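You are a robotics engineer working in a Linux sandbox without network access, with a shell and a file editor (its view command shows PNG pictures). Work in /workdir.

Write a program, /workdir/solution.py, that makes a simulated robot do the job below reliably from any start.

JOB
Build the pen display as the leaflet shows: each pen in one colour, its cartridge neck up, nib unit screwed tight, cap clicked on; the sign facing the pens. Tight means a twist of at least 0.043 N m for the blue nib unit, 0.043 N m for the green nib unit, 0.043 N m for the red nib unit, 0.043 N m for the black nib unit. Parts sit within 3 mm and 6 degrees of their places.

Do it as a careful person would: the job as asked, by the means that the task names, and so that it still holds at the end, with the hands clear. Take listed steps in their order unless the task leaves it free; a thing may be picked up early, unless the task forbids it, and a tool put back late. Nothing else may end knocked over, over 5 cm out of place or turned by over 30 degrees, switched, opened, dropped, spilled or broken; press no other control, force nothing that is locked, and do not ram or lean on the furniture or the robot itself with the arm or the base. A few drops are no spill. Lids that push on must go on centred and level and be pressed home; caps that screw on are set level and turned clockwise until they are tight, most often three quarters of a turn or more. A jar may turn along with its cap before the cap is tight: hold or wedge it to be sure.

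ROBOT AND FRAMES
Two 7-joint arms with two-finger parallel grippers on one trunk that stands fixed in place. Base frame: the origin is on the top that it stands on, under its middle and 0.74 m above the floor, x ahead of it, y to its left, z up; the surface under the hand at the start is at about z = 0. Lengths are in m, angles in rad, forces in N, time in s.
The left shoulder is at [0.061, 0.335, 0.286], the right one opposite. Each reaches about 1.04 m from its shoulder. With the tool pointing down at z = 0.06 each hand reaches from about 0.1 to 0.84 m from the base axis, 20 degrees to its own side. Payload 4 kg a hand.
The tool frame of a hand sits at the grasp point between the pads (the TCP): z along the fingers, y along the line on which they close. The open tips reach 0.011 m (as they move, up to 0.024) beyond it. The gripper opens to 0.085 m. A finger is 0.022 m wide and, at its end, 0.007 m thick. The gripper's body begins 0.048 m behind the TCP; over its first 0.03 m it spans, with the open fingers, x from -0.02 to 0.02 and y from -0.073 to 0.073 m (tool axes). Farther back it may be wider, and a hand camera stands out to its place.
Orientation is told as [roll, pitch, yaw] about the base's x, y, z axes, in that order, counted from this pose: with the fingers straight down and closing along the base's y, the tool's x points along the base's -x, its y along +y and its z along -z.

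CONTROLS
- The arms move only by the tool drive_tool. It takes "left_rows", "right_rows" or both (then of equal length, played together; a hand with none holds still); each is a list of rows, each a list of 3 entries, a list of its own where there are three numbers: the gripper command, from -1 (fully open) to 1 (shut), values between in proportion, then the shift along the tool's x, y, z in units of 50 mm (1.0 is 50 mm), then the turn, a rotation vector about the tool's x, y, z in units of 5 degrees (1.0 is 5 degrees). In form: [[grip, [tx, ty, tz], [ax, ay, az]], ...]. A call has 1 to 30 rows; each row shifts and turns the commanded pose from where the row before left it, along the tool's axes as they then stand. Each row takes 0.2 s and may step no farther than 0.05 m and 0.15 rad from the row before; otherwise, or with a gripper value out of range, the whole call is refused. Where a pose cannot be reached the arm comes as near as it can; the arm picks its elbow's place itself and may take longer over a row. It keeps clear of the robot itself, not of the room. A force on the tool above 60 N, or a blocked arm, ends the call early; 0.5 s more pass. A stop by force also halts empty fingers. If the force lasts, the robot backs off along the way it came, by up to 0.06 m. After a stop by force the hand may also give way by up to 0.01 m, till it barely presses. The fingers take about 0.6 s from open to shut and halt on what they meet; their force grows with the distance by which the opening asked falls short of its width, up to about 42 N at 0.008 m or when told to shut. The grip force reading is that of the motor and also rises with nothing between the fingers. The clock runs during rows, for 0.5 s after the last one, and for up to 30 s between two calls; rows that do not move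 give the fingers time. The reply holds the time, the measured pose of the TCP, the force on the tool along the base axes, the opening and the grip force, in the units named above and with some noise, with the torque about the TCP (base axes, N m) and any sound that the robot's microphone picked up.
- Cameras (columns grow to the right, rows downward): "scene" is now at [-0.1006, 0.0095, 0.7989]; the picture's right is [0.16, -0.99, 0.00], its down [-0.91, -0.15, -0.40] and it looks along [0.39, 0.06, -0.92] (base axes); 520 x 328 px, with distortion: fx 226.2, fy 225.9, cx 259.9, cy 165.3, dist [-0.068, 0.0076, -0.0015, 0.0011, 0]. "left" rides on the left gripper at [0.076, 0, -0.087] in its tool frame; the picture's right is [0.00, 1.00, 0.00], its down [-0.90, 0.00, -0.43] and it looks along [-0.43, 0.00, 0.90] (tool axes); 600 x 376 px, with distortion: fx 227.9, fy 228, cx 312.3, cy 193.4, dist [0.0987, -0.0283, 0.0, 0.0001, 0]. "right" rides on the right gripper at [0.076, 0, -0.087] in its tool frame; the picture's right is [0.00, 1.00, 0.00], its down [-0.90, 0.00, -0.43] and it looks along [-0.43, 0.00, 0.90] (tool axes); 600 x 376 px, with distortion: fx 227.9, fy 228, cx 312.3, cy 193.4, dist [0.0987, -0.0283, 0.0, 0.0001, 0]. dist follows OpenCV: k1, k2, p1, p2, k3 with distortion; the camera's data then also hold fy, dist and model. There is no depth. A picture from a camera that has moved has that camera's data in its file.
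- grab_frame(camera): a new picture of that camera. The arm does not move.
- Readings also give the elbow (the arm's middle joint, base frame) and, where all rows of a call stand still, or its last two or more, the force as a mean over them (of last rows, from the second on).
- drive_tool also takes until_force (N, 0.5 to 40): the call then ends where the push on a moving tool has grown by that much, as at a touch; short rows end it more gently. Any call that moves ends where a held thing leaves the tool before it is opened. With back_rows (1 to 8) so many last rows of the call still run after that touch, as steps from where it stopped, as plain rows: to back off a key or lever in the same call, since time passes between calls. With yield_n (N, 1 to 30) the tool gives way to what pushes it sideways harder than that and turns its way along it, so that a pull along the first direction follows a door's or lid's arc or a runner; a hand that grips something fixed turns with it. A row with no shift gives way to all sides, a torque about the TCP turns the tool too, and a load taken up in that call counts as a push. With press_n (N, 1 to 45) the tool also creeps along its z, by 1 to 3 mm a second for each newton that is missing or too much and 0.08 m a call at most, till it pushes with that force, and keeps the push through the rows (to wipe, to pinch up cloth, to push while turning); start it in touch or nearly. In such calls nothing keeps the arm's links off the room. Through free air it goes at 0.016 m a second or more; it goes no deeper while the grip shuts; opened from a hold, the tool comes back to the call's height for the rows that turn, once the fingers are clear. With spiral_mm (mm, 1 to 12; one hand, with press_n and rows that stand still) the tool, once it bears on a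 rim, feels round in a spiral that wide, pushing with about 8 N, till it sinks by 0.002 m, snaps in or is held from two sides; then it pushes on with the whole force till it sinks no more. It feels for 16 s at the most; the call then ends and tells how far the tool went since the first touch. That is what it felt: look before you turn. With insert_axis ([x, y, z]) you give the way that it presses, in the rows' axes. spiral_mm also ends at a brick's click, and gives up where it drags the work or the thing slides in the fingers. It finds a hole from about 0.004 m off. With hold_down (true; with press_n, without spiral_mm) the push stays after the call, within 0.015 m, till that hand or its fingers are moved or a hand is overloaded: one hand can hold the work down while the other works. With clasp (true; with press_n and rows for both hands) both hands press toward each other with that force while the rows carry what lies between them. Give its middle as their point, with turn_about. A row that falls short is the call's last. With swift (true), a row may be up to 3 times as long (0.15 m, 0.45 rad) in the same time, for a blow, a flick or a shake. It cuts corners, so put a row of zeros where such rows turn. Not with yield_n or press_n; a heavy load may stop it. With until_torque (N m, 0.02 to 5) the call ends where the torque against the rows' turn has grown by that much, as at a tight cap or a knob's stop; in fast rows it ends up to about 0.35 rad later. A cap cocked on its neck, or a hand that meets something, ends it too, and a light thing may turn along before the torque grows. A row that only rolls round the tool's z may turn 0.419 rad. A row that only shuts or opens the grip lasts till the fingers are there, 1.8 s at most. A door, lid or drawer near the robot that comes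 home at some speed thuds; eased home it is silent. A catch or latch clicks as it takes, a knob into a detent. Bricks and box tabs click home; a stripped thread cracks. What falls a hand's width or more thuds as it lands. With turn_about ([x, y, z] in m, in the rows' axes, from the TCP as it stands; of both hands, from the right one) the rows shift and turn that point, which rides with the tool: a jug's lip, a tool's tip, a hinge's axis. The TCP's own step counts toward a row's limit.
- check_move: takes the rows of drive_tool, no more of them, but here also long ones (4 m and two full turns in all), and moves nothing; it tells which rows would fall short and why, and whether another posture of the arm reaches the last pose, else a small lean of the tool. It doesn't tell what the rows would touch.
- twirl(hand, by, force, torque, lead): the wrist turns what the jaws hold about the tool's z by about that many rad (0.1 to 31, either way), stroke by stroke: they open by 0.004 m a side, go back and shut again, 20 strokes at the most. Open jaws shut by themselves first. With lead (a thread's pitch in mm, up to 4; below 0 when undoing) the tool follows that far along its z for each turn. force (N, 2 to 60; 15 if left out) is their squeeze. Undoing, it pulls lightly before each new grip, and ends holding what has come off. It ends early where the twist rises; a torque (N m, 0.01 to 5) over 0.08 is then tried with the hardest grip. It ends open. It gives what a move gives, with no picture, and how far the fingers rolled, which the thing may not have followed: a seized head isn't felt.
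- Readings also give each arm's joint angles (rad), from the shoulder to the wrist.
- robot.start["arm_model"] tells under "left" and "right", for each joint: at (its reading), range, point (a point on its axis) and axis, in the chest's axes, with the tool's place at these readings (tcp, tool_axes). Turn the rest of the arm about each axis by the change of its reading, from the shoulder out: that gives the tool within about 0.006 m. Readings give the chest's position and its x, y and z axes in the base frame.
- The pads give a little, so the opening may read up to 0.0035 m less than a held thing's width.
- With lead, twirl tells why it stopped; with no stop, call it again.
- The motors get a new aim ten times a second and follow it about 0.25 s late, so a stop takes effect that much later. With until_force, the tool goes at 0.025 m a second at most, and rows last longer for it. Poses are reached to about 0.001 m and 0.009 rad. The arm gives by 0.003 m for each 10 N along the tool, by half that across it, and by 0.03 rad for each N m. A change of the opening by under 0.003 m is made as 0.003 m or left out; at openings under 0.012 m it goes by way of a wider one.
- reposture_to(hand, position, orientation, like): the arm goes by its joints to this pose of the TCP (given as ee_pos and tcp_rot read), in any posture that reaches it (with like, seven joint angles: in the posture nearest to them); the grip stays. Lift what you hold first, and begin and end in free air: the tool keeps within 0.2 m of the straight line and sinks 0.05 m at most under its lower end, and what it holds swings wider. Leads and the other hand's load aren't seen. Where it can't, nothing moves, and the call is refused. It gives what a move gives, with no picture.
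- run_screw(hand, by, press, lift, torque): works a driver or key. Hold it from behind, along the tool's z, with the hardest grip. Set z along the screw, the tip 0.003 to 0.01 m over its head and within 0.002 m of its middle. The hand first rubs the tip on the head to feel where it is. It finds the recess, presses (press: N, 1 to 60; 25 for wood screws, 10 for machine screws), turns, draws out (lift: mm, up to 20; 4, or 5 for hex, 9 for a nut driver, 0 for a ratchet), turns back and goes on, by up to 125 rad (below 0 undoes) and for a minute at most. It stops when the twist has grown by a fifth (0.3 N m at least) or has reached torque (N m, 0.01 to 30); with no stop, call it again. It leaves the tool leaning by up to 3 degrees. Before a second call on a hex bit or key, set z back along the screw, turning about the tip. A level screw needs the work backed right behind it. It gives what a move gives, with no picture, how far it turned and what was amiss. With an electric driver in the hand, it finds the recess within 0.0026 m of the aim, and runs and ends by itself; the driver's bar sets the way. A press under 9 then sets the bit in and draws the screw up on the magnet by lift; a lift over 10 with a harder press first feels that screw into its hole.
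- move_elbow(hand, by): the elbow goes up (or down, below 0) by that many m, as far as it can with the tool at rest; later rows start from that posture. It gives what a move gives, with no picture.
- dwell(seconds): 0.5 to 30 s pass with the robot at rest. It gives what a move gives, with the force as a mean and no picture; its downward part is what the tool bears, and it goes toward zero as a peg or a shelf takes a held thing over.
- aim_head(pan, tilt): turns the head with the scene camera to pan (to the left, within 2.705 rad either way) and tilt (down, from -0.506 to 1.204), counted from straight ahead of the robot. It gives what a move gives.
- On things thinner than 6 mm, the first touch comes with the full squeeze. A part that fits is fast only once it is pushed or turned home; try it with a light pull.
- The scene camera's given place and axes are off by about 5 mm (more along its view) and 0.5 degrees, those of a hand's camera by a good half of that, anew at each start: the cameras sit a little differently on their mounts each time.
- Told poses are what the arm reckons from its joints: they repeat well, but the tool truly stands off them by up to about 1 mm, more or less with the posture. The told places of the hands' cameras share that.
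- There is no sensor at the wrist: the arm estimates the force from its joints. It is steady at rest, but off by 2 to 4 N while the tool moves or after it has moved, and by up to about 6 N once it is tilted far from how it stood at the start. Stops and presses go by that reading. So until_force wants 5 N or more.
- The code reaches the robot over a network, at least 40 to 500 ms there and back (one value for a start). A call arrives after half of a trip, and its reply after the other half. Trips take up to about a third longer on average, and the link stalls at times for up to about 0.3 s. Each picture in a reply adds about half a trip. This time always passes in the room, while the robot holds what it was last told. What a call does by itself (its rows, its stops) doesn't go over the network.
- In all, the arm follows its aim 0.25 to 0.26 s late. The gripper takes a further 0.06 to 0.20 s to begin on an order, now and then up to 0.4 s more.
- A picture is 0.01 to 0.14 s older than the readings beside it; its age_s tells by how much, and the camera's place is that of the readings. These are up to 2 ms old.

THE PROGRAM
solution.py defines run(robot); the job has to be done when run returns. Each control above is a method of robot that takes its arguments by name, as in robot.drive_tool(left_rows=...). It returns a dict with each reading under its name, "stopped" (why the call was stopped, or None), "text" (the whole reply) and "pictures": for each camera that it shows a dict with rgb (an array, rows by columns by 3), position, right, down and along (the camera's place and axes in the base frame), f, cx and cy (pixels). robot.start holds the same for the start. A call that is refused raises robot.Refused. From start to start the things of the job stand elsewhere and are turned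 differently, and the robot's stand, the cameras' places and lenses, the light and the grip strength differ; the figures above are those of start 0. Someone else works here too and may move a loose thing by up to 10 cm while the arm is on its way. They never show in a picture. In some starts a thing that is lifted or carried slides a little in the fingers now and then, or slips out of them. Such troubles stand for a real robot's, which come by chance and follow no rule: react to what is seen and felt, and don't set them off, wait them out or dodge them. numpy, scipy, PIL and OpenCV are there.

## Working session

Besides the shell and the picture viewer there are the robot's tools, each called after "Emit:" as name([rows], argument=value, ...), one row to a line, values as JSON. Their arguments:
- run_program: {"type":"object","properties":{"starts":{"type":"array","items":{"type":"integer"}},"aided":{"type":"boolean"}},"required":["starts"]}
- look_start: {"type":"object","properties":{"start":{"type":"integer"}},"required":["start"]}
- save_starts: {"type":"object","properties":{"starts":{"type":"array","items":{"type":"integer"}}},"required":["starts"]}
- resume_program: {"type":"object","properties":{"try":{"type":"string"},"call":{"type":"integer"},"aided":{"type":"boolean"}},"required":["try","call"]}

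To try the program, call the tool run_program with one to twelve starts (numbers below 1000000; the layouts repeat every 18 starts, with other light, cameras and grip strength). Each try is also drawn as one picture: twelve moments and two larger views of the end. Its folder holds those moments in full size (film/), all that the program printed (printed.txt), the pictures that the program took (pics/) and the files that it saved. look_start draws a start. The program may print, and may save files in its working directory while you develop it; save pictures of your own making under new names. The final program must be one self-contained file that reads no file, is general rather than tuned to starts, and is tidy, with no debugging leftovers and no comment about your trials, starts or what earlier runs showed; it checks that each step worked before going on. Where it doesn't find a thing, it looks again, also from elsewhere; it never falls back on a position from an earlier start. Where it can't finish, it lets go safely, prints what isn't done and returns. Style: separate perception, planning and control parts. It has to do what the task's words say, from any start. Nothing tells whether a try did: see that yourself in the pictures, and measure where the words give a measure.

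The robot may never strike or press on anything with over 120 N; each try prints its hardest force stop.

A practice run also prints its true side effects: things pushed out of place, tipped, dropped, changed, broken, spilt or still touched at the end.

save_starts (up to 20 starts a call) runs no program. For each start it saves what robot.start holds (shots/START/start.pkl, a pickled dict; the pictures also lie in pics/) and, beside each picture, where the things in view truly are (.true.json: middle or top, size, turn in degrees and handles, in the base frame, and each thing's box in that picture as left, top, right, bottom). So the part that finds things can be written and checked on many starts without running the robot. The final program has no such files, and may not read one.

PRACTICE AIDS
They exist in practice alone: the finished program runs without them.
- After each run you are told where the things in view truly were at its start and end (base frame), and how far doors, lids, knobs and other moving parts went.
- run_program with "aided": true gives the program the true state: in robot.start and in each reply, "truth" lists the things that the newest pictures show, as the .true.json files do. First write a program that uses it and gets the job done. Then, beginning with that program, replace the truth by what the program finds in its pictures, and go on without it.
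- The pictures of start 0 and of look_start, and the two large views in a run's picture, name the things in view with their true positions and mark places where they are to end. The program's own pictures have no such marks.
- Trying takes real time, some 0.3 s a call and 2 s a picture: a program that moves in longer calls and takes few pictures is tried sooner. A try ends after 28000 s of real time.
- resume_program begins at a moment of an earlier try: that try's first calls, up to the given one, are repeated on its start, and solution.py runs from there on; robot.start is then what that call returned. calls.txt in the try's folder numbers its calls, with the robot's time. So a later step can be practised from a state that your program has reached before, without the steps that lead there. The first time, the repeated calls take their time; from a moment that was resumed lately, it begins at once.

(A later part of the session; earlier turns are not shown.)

```bash
cd /workdir; ls; ls dev dev/src; wc -l dev/src/*; cat dev/src/00_head.py dev/src/10_shapes.py
```

```text
dev
pics
runs
shots
solution.py
start0
truth.py
dev:
collect.py
collect2.py
crop.py
e1.py
e2.py
e3.py
e4.py
e5.py
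e6.py
k1.py
k2.py
kin0.py
lib.py
m1.py
m2.py
m3.py
met.py
mount0.pkl
mounts.pkl
sheet.py
show.py
src
xlib.py

dev/src:
00_head.py
10_shapes.py
20_views.py
22_edges.py
40_kinematics.py
50_control.py
   98 dev/src/00_head.py
  237 dev/src/10_shapes.py
  136 dev/src/20_views.py
  149 dev/src/22_edges.py
  107 dev/src/40_kinematics.py
   60 dev/src/50_control.py
  787 total
"""Builds the pen display that the leaflet shows, with a two-armed robot.

The file has five parts: geometry, models of the things, perception, planning and control. The job at
the end ties them together. Poses are 4 x 4 matrices in the base frame, lengths are in metres.
"""
import functools
import itertools
from dataclasses import dataclass, field

import cv2
import numpy as np
from scipy import ndimage
from scipy.spatial.transform import Rotation

MM = 0.001
DEG = np.pi / 180
X, Y, Z = np.eye(3)


# ======================================================================================================
# Geometry
# ======================================================================================================

def unit(vectors):
    vectors = np.asarray(vectors, float)
    return vectors / np.maximum(np.linalg.norm(vectors, axis=-1, keepdims=True), 1e-12)


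def angle_between(a, b):
    return float(np.arccos(np.clip(unit(a) @ unit(b), -1, 1)))


def skew(v):
    return np.array([[0, -v[2], v[1]], [v[2], 0, -v[0]], [-v[1], v[0], 0]])


def shift(vector):
    pose = np.eye(4)
    pose[:3, 3] = vector
    return pose


def turn(rotation_vector):
    pose = np.eye(4)
    angle = np.linalg.norm(rotation_vector)
    if angle > 1e-12:
        k = skew(np.asarray(rotation_vector) / angle)
        pose[:3, :3] += np.sin(angle) * k + (1 - np.cos(angle)) * k @ k
    return pose


def rotation_of(pose):
    return Rotation.from_matrix(pose[:3, :3]).as_rotvec()


def inverse(pose):
    result = np.eye(4)
    result[:3, :3] = pose[:3, :3].T
    result[:3, 3] = -pose[:3, 3] @ pose[:3, :3]
    return result


def transform(pose, points):
    return np.asarray(points) @ pose[:3, :3].T + pose[:3, 3]


def origin(pose):
    return pose[:3, 3]


def axis(pose):
    return pose[:3, 2]


def yaw_of(pose):
    return float(np.arctan2(pose[1, 0], pose[0, 0]))


def heading(angle):
    return np.array([np.cos(angle), np.sin(angle), 0.0])


def pose_along(position, z_axis, x_hint):
    """The pose at a position with the given z axis and its x axis as near to the hint as can be."""
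    pose = shift(position)
    pose[:3, 2] = unit(z_axis)
    pose[:3, 1] = unit(np.cross(z_axis, x_hint))
    pose[:3, 0] = np.cross(pose[:3, 1], pose[:3, 2])
    return pose


def swing(a, b):
    """The rotation vector of the shortest turn from one direction to another."""
    return unit(np.cross(a, b)) * angle_between(a, b)


def distance(a, b):
    return float(np.linalg.norm(origin(a) - origin(b)))


# ======================================================================================================
# Models of the things and of the gripper
# ======================================================================================================

class Piece:
    """A convex solid between two polygons with the same number of corners."""

    def __init__(self, bottom, top, material):
        self.bottom, self.top, self.material = np.array(bottom, float), np.array(top, float), material
        self.corners = np.vstack([self.bottom, self.top])
        base, ahead = self.bottom, np.roll(self.bottom, -1, axis=0)
        lid = np.cross(base[1] - base[0], base[2] - base[0])
        normals = unit(np.vstack([np.cross(ahead - base, self.top - base), lid, lid]))
        anchors = np.vstack([base, base[0], self.top[0]])
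        normals *= np.sign(np.sum((anchors - self.corners.mean(0)) * normals, axis=1))[:, None]
        self.normals, self.offsets = normals, np.sum(normals * anchors, axis=1)

    def moved(self, pose):
        return Piece(transform(pose, self.bottom), transform(pose, self.top), self.material)

    def edges(self):
        """Each edge as its two ends and the normals of its two faces."""
        count = len(self.bottom)
        for i in range(count):
            j = (i + 1) % count
            yield self.bottom[j], self.top[j], self.normals[i], self.normals[j]
            yield self.bottom[i], self.bottom[j], self.normals[i], self.normals[count]
            yield self.top[i], self.top[j], self.normals[i], self.normals[count + 1]

    def faces(self):
        """Each face as quadrilaterals, with its normal."""
        count = len(self.bottom)
        for i in range(count):
            j = (i + 1) % count
            yield (self.bottom[i], self.bottom[j], self.top[j], self.top[i]), self.normals[i]
        for ring, normal in ((self.bottom, self.normals[count]), (self.top, self.normals[count + 1])):
            for i in range(count // 2 - 1):
                yield (ring[i], ring[i + 1], ring[-i - 2], ring[-i - 1]), normal


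def polygon(radius, z, sides=24):
    """A regular polygon with a flat toward +x; the radius is that of its flats."""
    angles = (np.arange(sides) + 0.5) * 2 * np.pi / sides
    radius = radius / np.cos(np.pi / sides) if sides < 12 else radius
    return np.c_[radius * np.cos(angles), radius * np.sin(angles), np.full(sides, z)]


def rectangle(x0, x1, y0, y1, z):
    return np.array([[x0, y0, z], [x1, y0, z], [x1, y1, z], [x0, y1, z]], float)


def lathe(z0, z1, r0, r1, material, sides=24):
    """A cylinder or cone around z, given in millimetres."""
    return Piece(polygon(r0, z0, sides) * MM, polygon(r1, z1, sides) * MM, material)


def box(xs, ys, zs, material):
    """A box, given by its ranges in millimetres."""
    return Piece(rectangle(*xs, *ys, zs[0]) * MM, rectangle(*xs, *ys, zs[1]) * MM, material)


def midpoints(length, spacing):
    count = max(1, round(length / spacing))
    return (np.arange(count) + 0.5) / count


class Shape:
    """A union of convex pieces. Marks are outlines by which it is found, its top face lying to their left."""

    def __init__(self, pieces, marks=(), spacing=2 * MM):
        self.pieces, self.marks, self.spacing = pieces, marks, spacing
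        self.materials = np.array([piece.material for piece in pieces] + [''])
        self.normals = np.vstack([piece.normals for piece in pieces])
        self.offsets = np.concatenate([piece.offsets for piece in pieces])
        self.firsts = np.cumsum([0] + [len(piece.offsets) for piece in pieces[:-1]])
        corners = np.vstack([piece.corners for piece in pieces])
        self.low, self.high = corners.min(0), corners.max(0)
        self.centre = (self.low + self.high) / 2
        self.radius = np.linalg.norm(corners - self.centre, axis=1).max()

    def clearance(self, points):
        """A lower bound on each point's distance from the shape, negative inside."""
        heights = points @ self.normals.T - self.offsets
        return np.maximum.reduceat(heights, self.firsts, axis=1).min(1)

    def cast(self, eye, points, margin=0.0):
        """What the rays from the eye through the points meet first: its material, and the share of the way to it."""
        rate = (points - eye) @ self.normals.T
        crossing = (self.offsets + margin - self.normals @ eye) / np.where(rate == 0, 1e-12, rate)
        enter = np.maximum.reduceat(np.where(rate < 0, crossing, 0), self.firsts, axis=1)
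        leave = np.minimum.reduceat(np.where(rate >= 0, crossing, np.inf), self.firsts, axis=1)
        enter = np.c_[np.where(enter < leave, enter, np.inf), np.full(len(points), 1e6)]
        return self.materials[enter.argmin(1)], enter.min(1)

    def edges(self):
        """Points along the marks, or else along all edges: each with its direction and its faces' normals."""
        if self.marks:
            lines = [(a, b, Z, -Z) for mark in self.marks for a, b in zip(mark, np.roll(mark, -1, axis=0))]
        else:
            lines = [edge for piece in self.pieces for edge in piece.edges()]
        samples = [(a + share * (b - a), unit(b - a), first, second) for a, b, first, second in lines
                   for share in midpoints(np.linalg.norm(b - a), self.spacing)]
        return np.array(samples).transpose(1, 0, 2)

    def outline(self, eye, pixel):
        """The edges seen from the eye: points, directions across them, and the materials behind and ahead."""
        points, along, first, second = self.edges
        rays = points - eye
        across = unit(np.cross(rays, along))
        if self.marks:
            return points, across, np.full(len(points), self.materials[0]), np.full(len(points), '')
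        facing = np.array([np.sum(normal * rays, axis=1) < 0 for normal in (first, second)])
        sharp = np.sum(first * second, axis=1) < 0.7
        keep = (facing[0] != facing[1]) | (facing[0] & sharp)
        points, across = points[keep], across[keep]
        seen = self.cast(eye, points, -0.3 * MM)[1] > 1 - 0.5 * MM / np.linalg.norm(points - eye, axis=1)
        behind, ahead = (self.cast(eye, points + side * pixel * across)[0] for side in (-1, 1))
        flip = behind == ''
        across[flip] *= -1
        behind, ahead = np.where(flip, ahead, behind), np.where(flip, behind, ahead)
        keep = seen & (behind != ahead)
        return points[keep], across[keep], behind[keep], ahead[keep]

    def hull(self):
        """Points along all edges and across all faces, for collision checks."""
        step, points = 2 * self.spacing, []
        for piece in self.pieces:
            for (a, b, c, d), _ in piece.faces():
                u = np.linspace(0, 1, 2 + int(np.linalg.norm(b - a) / step))[:, None, None]
                v = np.linspace(0, 1, 2 + int(np.linalg.norm(d - a) / step))[None, :, None]
                points.append(((a + u * (b - a)) * (1 - v) + (d + u * (c - d)) * v).reshape(-1, 3))
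        points = np.vstack(points)
        points = points[np.unique(np.round(points / (step / 4)), axis=0, return_index=True)[1]]
        return points[self.clearance(points) > -0.5 * MM]


OPEN_GAP = 0.0853
CAMERA_IN_TOOL = pose_along([0.076, 0, -0.087], [-0.43, 0, 0.903], Y)


def fingertip(gap):
    """How far the fingertips reach beyond the TCP at an opening."""
    return 0.011 + np.sqrt(0.0575 ** 2 - (gap / 2 - 0.0057) ** 2) - 0.044


def extruded(half_width, outline):
    faces = [[(x, y, z) for y, z in outline] for x in (-half_width, half_width)]
    return Piece(np.array(faces[0]) * MM, np.array(faces[1]) * MM, 'black')


@functools.cache
def gripper(gap_mm):
    """The palm, the fingers and their links at an opening, in the tool's frame."""
    pad, tip = gap_mm / 2, fingertip(gap_mm * MM) / MM
    knuckle = (63 + 0.11 * gap_mm, -63 - 0.26 * gap_mm)
    links = ((11, [(pad, tip), (pad + 7.5, tip), (pad + 7.5, tip - 38), (pad, tip - 38)]),
             (12, [(pad + 3, tip - 6), (pad + 12.5, tip - 6), (pad + 31, tip - 47), (pad + 3, tip - 50)]),
             (19, [(pad + 1, tip - 39), (pad + 14, tip - 39), (21, -84), (7, -84)]),
             (15, [(pad + 19, tip - 51), (pad + 31, tip - 47), knuckle, (30, -90)]))
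    pieces = [extruded(width, [(side * y, z) for y, z in outline]) for width, outline in links for side in (1, -1)]
    return Shape(pieces + [extruded(14, [(-20, -50), (20, -50), (42, -82), (42, -105), (-42, -105), (-42, -82)])])


WRIST = Shape([lathe(-310, -100, 40, 40, 'white', 12), box((35, 102), (-15, 15), (-130, -84), 'black'),
               box((-56, -28), (-20, 20), (-125, -85), 'black'), box((35, 82), (-47, 47), (-165, -135), 'white')],
              spacing=6 * MM)

PENS = ('blue', 'green', 'red', 'black')
INKS = ('purple', 'orange')
STAND_TOP, STAND_FLOOR = 30 * MM, 8 * MM
PEN_HOLES = {colour: np.array([x, -30, 0]) * MM for colour, x in zip(PENS, (-72, -24, 24, 72))}
INK_WELLS = {colour: np.array([x, 27, 0]) * MM for colour, x in zip(INKS, (-85, 85))}
SIGN_SLOT = np.array([0, 35, 0]) * MM

STAND = Shape([box((-120, 120), (-60, 60), (0, 30), 'white')], spacing=3 * MM, marks=[
    rectangle(-120, 120, -60, 60, 30) * MM, rectangle(-46, 46, -2.1, 2.1, 30)[::-1] * MM + SIGN_SLOT,
    *(polygon(9, 30, 6)[::-1] * MM + hole for hole in PEN_HOLES.values()),
    *(polygon(18, 30)[::-1] * MM + well for well in INK_WELLS.values())])

BOARD_TOP, RACK_TOP, RACK_FLOOR = 12 * MM, 24 * MM, 6 * MM
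ROWS = [[np.array([x, y, 0]) * MM for x in (-75, -25, 25, 75)] for y in (0, -52)]
RACK_SLOT = np.array([0, 58, 0]) * MM
RACK = Shape([box((-105, 105), (-80, 80), (0, 24), 'wood')], [rectangle(-105, 105, -80, 80, 24) * MM], 4 * MM)
BOARD = Shape([box((-105, 105), (-80, 80), (0, 12), 'wood')]
              + [lathe(12, 24, 5.2, 5.2, 'wood', 12).moved(shift(place)) for row in ROWS for place in row],
              [rectangle(-105, 105, -80, 80, 12) * MM], 4 * MM)
TRAY = Shape([Piece(rectangle(-143, 143, -108, 108, 0) * MM, rectangle(-150, 150, -115, 115, 40) * MM, 'grey'),
              Piece(rectangle(-135, 135, -100, 100, 40) * MM, rectangle(-80, 80, -45, 45, 115) * MM, 'grey')],
             [rectangle(-150, 150, -115, 115, 40) * MM, rectangle(-140, 140, -105, 105, 40)[::-1] * MM], 5 * MM)
LEANING = shift([0, -0.0965, 0.003]) @ turn(X * 54 * DEG)
LEAFLET = Shape([box((-210, 210), (0, 325), (-4, 0), 'white').moved(LEANING)], spacing=5 * MM, marks=[
    transform(LEANING, rectangle(-210, 210, 0, 325, 0) * MM),
    transform(LEANING, rectangle(31, 177, 12, 77, 0)[::-1] * MM)])
SIGN = Shape([box((-45, 45), (-1.5, 1.5), (0, 110), 'teal')])
MAST = Shape([Piece(polygon(60, 0, 12) * MM, polygon(40, 800, 12) * MM - 0.1 * X, 'black')])


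@dataclass(frozen=True)
class Kind:
    """A kind of round part. Its origin is the middle of its lower end; lengths in the profile are millimetres."""
    name: str
    profile: tuple      # sections from below: (from, to, lower radius, upper radius, material or None for its colour)
    seat: float         # the height of its lower end in the finished display
    entry: float        # the height at which its lower end meets what takes it
    top_grip: float     # how far above its lower end the fingertips are when it is held from above
    side_grips: tuple   # where it may be pinched from the side, so that a second hand can take it from above

    @property
    def length(self):
        return self.profile[-1][1] * MM

    def radius(self, height):
        heights = np.ravel([(low, high - 1e-6) for low, high, *_ in self.profile]) * MM
        return np.interp(height, heights, np.ravel([section[2:4] for section in self.profile]) * MM)

    @functools.cache
    def shape(self, colour):
        return Shape([lathe(*size, material or colour, 6 if self is BARREL and not material else 24)
                      for *size, material in self.profile])


BARREL = Kind('barrel', ((0, 78, 8.5, 8.5, None), (78, 86, 6, 6, 'gold')),
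              STAND_FLOOR, STAND_TOP, 56 * MM, (30 * MM, 40 * MM, 20 * MM, 10 * MM))
CARTRIDGE = Kind('cartridge', ((0, 65, 3.4, 3.4, None), (65, 73, 3.2, 3.2, 'white')),
                 34.5 * MM, 94 * MM, 58 * MM, (30 * MM, 40 * MM, 20 * MM, 10 * MM))
NIB = Kind('nib unit', ((0, 3, 8.6, 8.6, 'gold'), (3, 14, 8.5, 8.5, None), (14, 24, 6.2, 6.2, None),
                        (24, 32, 6.2, 5.2, None), (32, 51, 3.6, 1, 'gold')),
           86.5 * MM, 94 * MM, 18 * MM, (4.5 * MM, 2 * MM, -1 * MM))
CAP = Kind('cap', ((0, 3, 8.7, 8.7, None), (3, 7, 9, 9, 'gold'), (7, 44, 8.8, 8.7, None), (44, 47, 8.7, 6.5, None)),
           100 * MM, 138 * MM, 25 * MM, (9 * MM, 5 * MM, 1 * MM, 13 * MM))
BOTTLE = Kind('ink bottle', ((0, 13.5, 17, 17, None), (13.5, 30, 17.2, 17.2, 'white'), (30, 34, 17, 17, None),
                             (34, 42, 17, 12, None), (42, 58.5, 13, 13, None)),
              STAND_FLOOR, STAND_TOP, 42 * MM, (20 * MM, 26 * MM, 13 * MM))
```

```bash
cd /workdir; cat dev/src/20_views.py dev/src/22_edges.py
```

```text
# ======================================================================================================
# Perception
# ======================================================================================================

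@dataclass(eq=False)
class Thing:
    name: str
    shape: Shape
    pose: np.ndarray = None
    kind: Kind = None
    colour: str = None

    @property
    def centre(self):
        return transform(self.pose, self.shape.centre)

    def clearance(self, points):
        return self.shape.clearance(transform(inverse(self.pose), points))

    def hides(self, eye, points, margin):
        rays, toward = unit(points - eye), self.centre - eye
        near = np.linalg.norm(np.cross(rays, toward), axis=1) < self.shape.radius + margin
        if near.any():
            local = inverse(self.pose)
            near[near] = self.shape.cast(transform(local, eye), transform(local, points[near]), margin)[1] < 1
        return near


COLOURS = {'blue': (57, 80, 142), 'green': (54, 116, 64), 'red': (161, 50, 53), 'purple': (107, 60, 145),
           'orange': (187, 101, 30), 'gold': (170, 125, 45), 'teal': (40, 105, 115), 'wood': (213, 168, 121),
           'black': (55, 52, 50), 'white': (210, 205, 195), 'grey': (150, 150, 150)}
HUES = {'blue': (224, 18, 0.3), 'green': (125, 38, 0.27), 'red': (-2, 16, 0.38), 'purple': (273, 20, 0.3),
        'orange': (28, 12, 0.63), 'gold': (38, 22, 0.4), 'teal': (188, 18, 0.3)}    # hue, its spread, least saturation


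def balanced(image):
    """The image with its colour cast taken out and its grey surfaces, mostly the table, brought to one level."""
    pixels = image[::4, ::4].reshape(-1, 3)
    top = pixels.max(1)
    grey = pixels[(pixels.min(1) > 0.67 * top) & (top > 0.6 * np.median(top)) & (top < 250)]
    if len(grey) < 100:
        return image
    return image * np.float32(140 / np.median(grey.mean(1)) / np.median(grey / grey.mean(1, keepdims=True), axis=0))


def ramp(values, middle, width):
    return np.clip((values - middle) / width + 0.5, 0, 1)


def likeness(image, material):
    hue, saturation, value = cv2.split(cv2.cvtColor(image, cv2.COLOR_RGB2HSV))
    if material == 'black':
        around = np.minimum(cv2.morphologyEx(value, cv2.MORPH_CLOSE, np.ones((35, 35))), 190)
        return ramp(-value / (around + 1), -0.66, 0.3) * ramp(-saturation, -0.38, 0.16)
    if material == 'white':
        return ramp(-saturation, -0.28, 0.2) * ramp(value, 85, 40)
    middle, spread, least = HUES[material]
    return ramp(-np.abs((hue - middle + 180) % 360 - 180), -spread, spread / 2) * ramp(saturation, least, 0.2)


class Mount:
    """How a hand camera truly sits, against where the robot says it does."""

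    def __init__(self):
        self.correction = np.eye(4)
        self.calibrated = False


class View:
    """A hand camera's picture, with the tools' poses and openings at that time; the first tool carries it."""

    def __init__(self, picture, mount, tools):
        self.told = pose_along(picture['position'], picture['along'], picture['right'])
        self.mount, self.tools = mount, tools
        self.focal = np.array([picture['f'], picture.get('fy', picture['f'])])
        self.middle = np.array([picture['cx'], picture['cy']])
        self.distortion = np.array(picture.get('dist', np.zeros(5)), float)
        self.image = balanced(cv2.GaussianBlur(picture['rgb'].astype(np.float32), (0, 0), 0.6))
        self.masks, self.maps = {}, {}

    @property
    def pose(self):
        return self.told @ self.mount.correction

    @property
    def eye(self):
        return origin(self.pose)

    def project(self, points):
        local = transform(inverse(self.pose), points)
        flat = np.clip(local[..., :2] / np.maximum(local[..., 2:], 1e-4), -1.6, 1.6)
        x, y = flat[..., 0], flat[..., 1]
        k1, k2, p1, p2, k3 = self.distortion
        square = np.minimum(x * x + y * y, 2.6)
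        gain = 1 + square * (k1 + square * (k2 + square * k3)) + 2 * p1 * y + 2 * p2 * x
        return (flat * gain[..., None] + square[..., None] * [p2, p1]) * self.focal + self.middle

    @property
    def open_mask(self):
        """The pixels that no gripper covers."""
        calibrated = self.mount.calibrated
        if calibrated not in self.masks:
            covered = np.zeros(self.image.shape[:2], np.uint8)
            for index, (tool, gap) in enumerate(self.tools):
                for piece in gripper(round(gap / MM)).pieces + (WRIST.pieces if index else []):
                    points = transform(tool, (piece.corners[:, None] + piece.corners[None]).reshape(-1, 3) / 2)
                    points = points[(points - self.eye) @ axis(self.pose) > 0.02]
                    if len(points) > 2:
                        cv2.fillConvexPoly(covered, cv2.convexHull(np.round(self.project(points)).astype(np.int32)), 1)
            covered[[0, -1]] = covered[:, [0, -1]] = 1
            reach = 5 if calibrated else 25
            self.masks[calibrated] = 1 - cv2.dilate(covered, np.ones((reach, reach), np.uint8)).astype(np.float32)
        return self.masks[calibrated]

    def sees(self, points, others=(), margin=1.5 * MM):
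        seen = sample(self.open_mask, self.project(points)) > 0.99
        for thing in others:
            seen[seen] = ~thing.hides(self.eye, points[seen], margin)
        return seen

    def likeness(self, material):
        """For each pixel, from 0 to 1, how much it looks like a material."""
        if material not in self.maps:
            self.maps[material] = likeness(self.image, material)
        return self.maps[material]


def sample(image, pixels):
    """An image's values at any array of pixel positions; zero outside it."""
    flat = pixels.reshape(-1, 2).astype(np.float32)
    padded = np.zeros((len(flat) // 1024 + 1, 1024, 2), np.float32)
    padded.reshape(-1, 2)[:len(flat)] = flat
    values = cv2.remap(image, padded, None, cv2.INTER_LINEAR)
    return values.reshape(-1, *image.shape[2:])[:len(flat)].reshape(pixels.shape[:-1] + image.shape[2:])


def contrast(inner, outer, beyond):
    """For each edge, a mix of red, green and blue that is high on its inner side and blind to shadows outside."""
    inside = unit(np.reshape([COLOURS[name] for name in inner], (-1, 3)))
    outside = unit(np.reshape([COLOURS.get(name, seen) for name, seen in zip(outer, beyond)], (-1, 3)))
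    outside[inner == 'wood'] = unit(COLOURS['grey'])
    lighter = np.isin(inner, ('white', 'grey')) * (outer == '') + 1.0 * (outer == 'black') - 1.0 * (inner == 'black')
    return unit(inside - outside * np.sum(inside * outside, axis=1, keepdims=True) + lighter[:, None] * 0.4)


@dataclass
class Edges:
    """Model points on edges, how far off the picture shows each edge, and how that changes as the point moves."""
    points: np.ndarray
    slopes: np.ndarray
    offsets: np.ndarray
    found: np.ndarray

    def rows(self, pivot):
        return np.c_[self.slopes, np.cross(self.points - pivot, self.slopes)]

    def weights(self, reach):
        weights = self.found / (1 + (self.offsets / max(0.5, reach / 4)) ** 2)
        return weights / (0.4 ** 2 * (1 + weights.sum() / 60))


def measure_edges(view, shape, pose, reach, others):
    """Looks for a shape's edges within so many pixels of where a pose puts them."""
    eye = transform(inverse(pose), view.eye)
    pixel = np.linalg.norm(eye - shape.centre) / view.focal[0]
    points, across, inner, outer = shape.outline(eye, 0.7 * pixel)
    points, across = transform(pose, points), across @ pose[:3, :3].T
    seen = view.sees(points, others)
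    points, across, inner, outer = points[seen], across[seen], inner[seen], outer[seen]
    pixels = view.project(points)
    jacobian = (view.project(points[:, None] + 1e-5 * np.eye(3)) - pixels[:, None]) / 1e-5
    along = np.einsum('nk,nkj->nj', np.cross(across, points - view.eye), jacobian)
    normals = unit(along[:, ::-1] * [1, -1])
    normals *= np.sign(np.einsum('nk,nkj,nj->n', across, jacobian, normals))[:, None]
    steps = np.arange(-reach - 1, reach + 1.01, 0.5)
    profiles = sample(view.image, pixels[:, None] + steps[:, None] * normals[:, None])
    levels = np.einsum('nsc,nc->ns', profiles, contrast(inner, outer, profiles[:, -1]))
    drops, steps = levels[:, :-2] - levels[:, 2:], steps[1:-1]
    peaks = (drops[:, 1:-1] >= drops[:, :-2]) & (drops[:, 1:-1] >= drops[:, 2:])
    merit = np.where(peaks, drops[:, 1:-1], 0) * np.exp(-0.5 * (steps[1:-1] / reach) ** 2)
    best, index = merit.argmax(1) + 1, np.arange(len(points))
    before, peak, after = (drops[index, best + k] for k in (-1, 0, 1))
    offsets = steps[best] + 0.25 * np.clip((after - before) / np.maximum(2 * peak - before - after, 1e-6), -1, 1)
    return Edges(points, np.einsum('nkj,nj->nk', jacobian, normals), offsets, merit.max(1, initial=0) > 3)


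def nudged(pose, pivot, change):
    return shift(pivot + change[:3]) @ turn(change[3:]) @ shift(-pivot) @ pose


def slack(sideways, upward, tilt, yaw):
    """Standard deviations of a pose, from millimetres and degrees."""
    return np.array([sideways * MM, sideways * MM, upward * MM, tilt * DEG, tilt * DEG, yaw * DEG])


ON_TABLE = slack(30, 0.3, 0.05, 20)


def fit(views, shape, pose, sigmas, others=(), reaches=(4, 2.5, 1.5, 1.5), frames=None):
    """Refines a pose on the edges in some views; gives it and the share of the edges that agree.

    With frames, one for each view, the pose is counted in the frame and the shape moves with it.
    """
    frames = frames or [np.eye(4)] * len(views)
    pivot, change, agreeing = transform(pose, shape.centre), np.zeros(6), []
    for reach in reaches:
        normal, pull = np.diag(sigmas ** -2.0), -change / sigmas ** 2
        agreeing = []
        for view, frame in zip(views, frames):
            edges = measure_edges(view, shape, frame @ nudged(pose, pivot, change), reach, others)
            rows = edges.rows(transform(frame, pivot + change[:3])) @ np.kron(np.eye(2), frame[:3, :3])
            weighted = rows.T * edges.weights(reach)
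            normal, pull = normal + weighted @ rows, pull + weighted @ edges.offsets
            agreeing += list(edges.found & (np.abs(edges.offsets) < 1))
        change = change + np.linalg.solve(normal, pull)
    return nudged(pose, pivot, change), sum(agreeing) / max(len(agreeing), 12)


def calibrate(mount, views, stands):
    """Fits the camera's mount and the stand's pose together, given the stand's pose as each view has it."""
    sigmas = np.r_[slack(30, 0.5, 0.05, 20), slack(4, 4, 0.5, 0.5)]
    measured = [measure_edges(view, STAND, stand, 1.5, ()) for view, stand in zip(views, stands)]
    in_camera = [inverse(view.pose) @ stand for view, stand in zip(views, stands)]
    start, first = mount.correction, shift(origin(stands[0]) * [1, 1, 0]) @ turn(Z * yaw_of(stands[0]))
    change = np.zeros(12)
    for _ in range(4):
        normal, pull = np.diag(sigmas ** -2.0), -change / sigmas ** 2
        joint = nudged(first, origin(first), change[:6])
        for view, edges, stand, relative in zip(views, measured, stands, in_camera):
            as_seen = transform(stand @ inverse(relative) @ inverse(view.pose) @ joint @ inverse(stand), edges.points)
            rows = np.c_[edges.rows(origin(first)), -edges.rows(view.eye) @ np.kron(np.eye(2), view.pose[:3, :3])]
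            weighted = rows.T * edges.weights(1.5)
            normal = normal + weighted @ rows
            pull = pull + weighted @ (edges.offsets + np.sum(edges.slopes * (edges.points - as_seen), axis=1))
        change = change + np.linalg.solve(normal, pull)
        mount.correction = start @ nudged(np.eye(4), np.zeros(3), change[6:])
    return nudged(first, origin(first), change[:6])


MAP_STEP = 3 * MM
MAP_X, MAP_Y = np.arange(0, 0.78, MAP_STEP), np.arange(-0.81, 0.66, MAP_STEP)


def map_points(height):
    x, y = np.meshgrid(MAP_X, MAP_Y, indexing='ij')
    return np.stack([x, y, np.full_like(x, height)], axis=-1)


def edge_map(views, height, mix):
    """The mean direction of the steps in brightness or colour on a level plane, as a vector for each map cell."""
    points = map_points(height)
    total, count = np.zeros(points.shape[:2] + (2,), np.float32), np.zeros(points.shape[:2], np.float32)
    for view in views:
        pixels = view.project(points)
        seen = cv2.erode(sample(view.open_mask, pixels), np.ones((3, 3)))
        level = cv2.GaussianBlur(sample(view.image, pixels) @ np.float32(mix), (0, 0), 0.7)
        slope = np.stack(np.gradient(level), axis=-1)
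        total += slope / np.hypot(np.linalg.norm(slope, axis=-1), 7)[..., None] * seen[..., None]
        count += seen
    return cv2.GaussianBlur(total / (count[..., None] + 0.5), (0, 0), 0.8)


def match_marks(views, shape, yaws, count=3):
    """The poses on the table at which a shape's level marks best match the pictures, with scores, the best first."""
    points, along = shape.edges[:2]
    level = (np.abs(along[:, 2]) < 0.01) & (points[:, 2] < 0.1)
    points, inward = points[level], np.cross(Z, along[level])
    heights, layers = np.unique(points[:, 2].round(4), return_inverse=True)
    mix = contrast(shape.materials[:1], shape.materials[-1:], [COLOURS['grey']])[0]
    maps = np.concatenate([edge_map(views, height, mix) for height in heights], axis=-1)
    half = int(np.linalg.norm(points[:, :2], axis=1).max() / MAP_STEP) + 1
    maps = np.pad(maps, ((half, half), (half, half), (0, 0))).transpose(2, 0, 1).copy()
    best, best_yaw = np.full((len(MAP_X), len(MAP_Y)), -np.inf), np.zeros((len(MAP_X), len(MAP_Y)))
    for yaw in yaws:
        cells = np.round(transform(turn(Z * yaw), points) / MAP_STEP).astype(int) + half
        score = np.zeros(best.shape, np.float32)
        for (i, j, _), layer, direction in zip(cells, layers, transform(turn(Z * yaw), inward) / len(points)):
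            for k in (0, 1):
                score = cv2.scaleAdd(maps[2 * layer + k, i:i + len(MAP_X), j:j + len(MAP_Y)], direction[k], score)
        best_yaw[score > best] = yaw
        best = np.maximum(best, score)
    peaks = sorted(map(tuple, np.argwhere(best == ndimage.maximum_filter(best, 25))), key=lambda cell: -best[cell])
    return [(shift([MAP_X[i], MAP_Y[j], 0]) @ turn(Z * best_yaw[i, j]), float(best[i, j])) for i, j in peaks[:count]]
```

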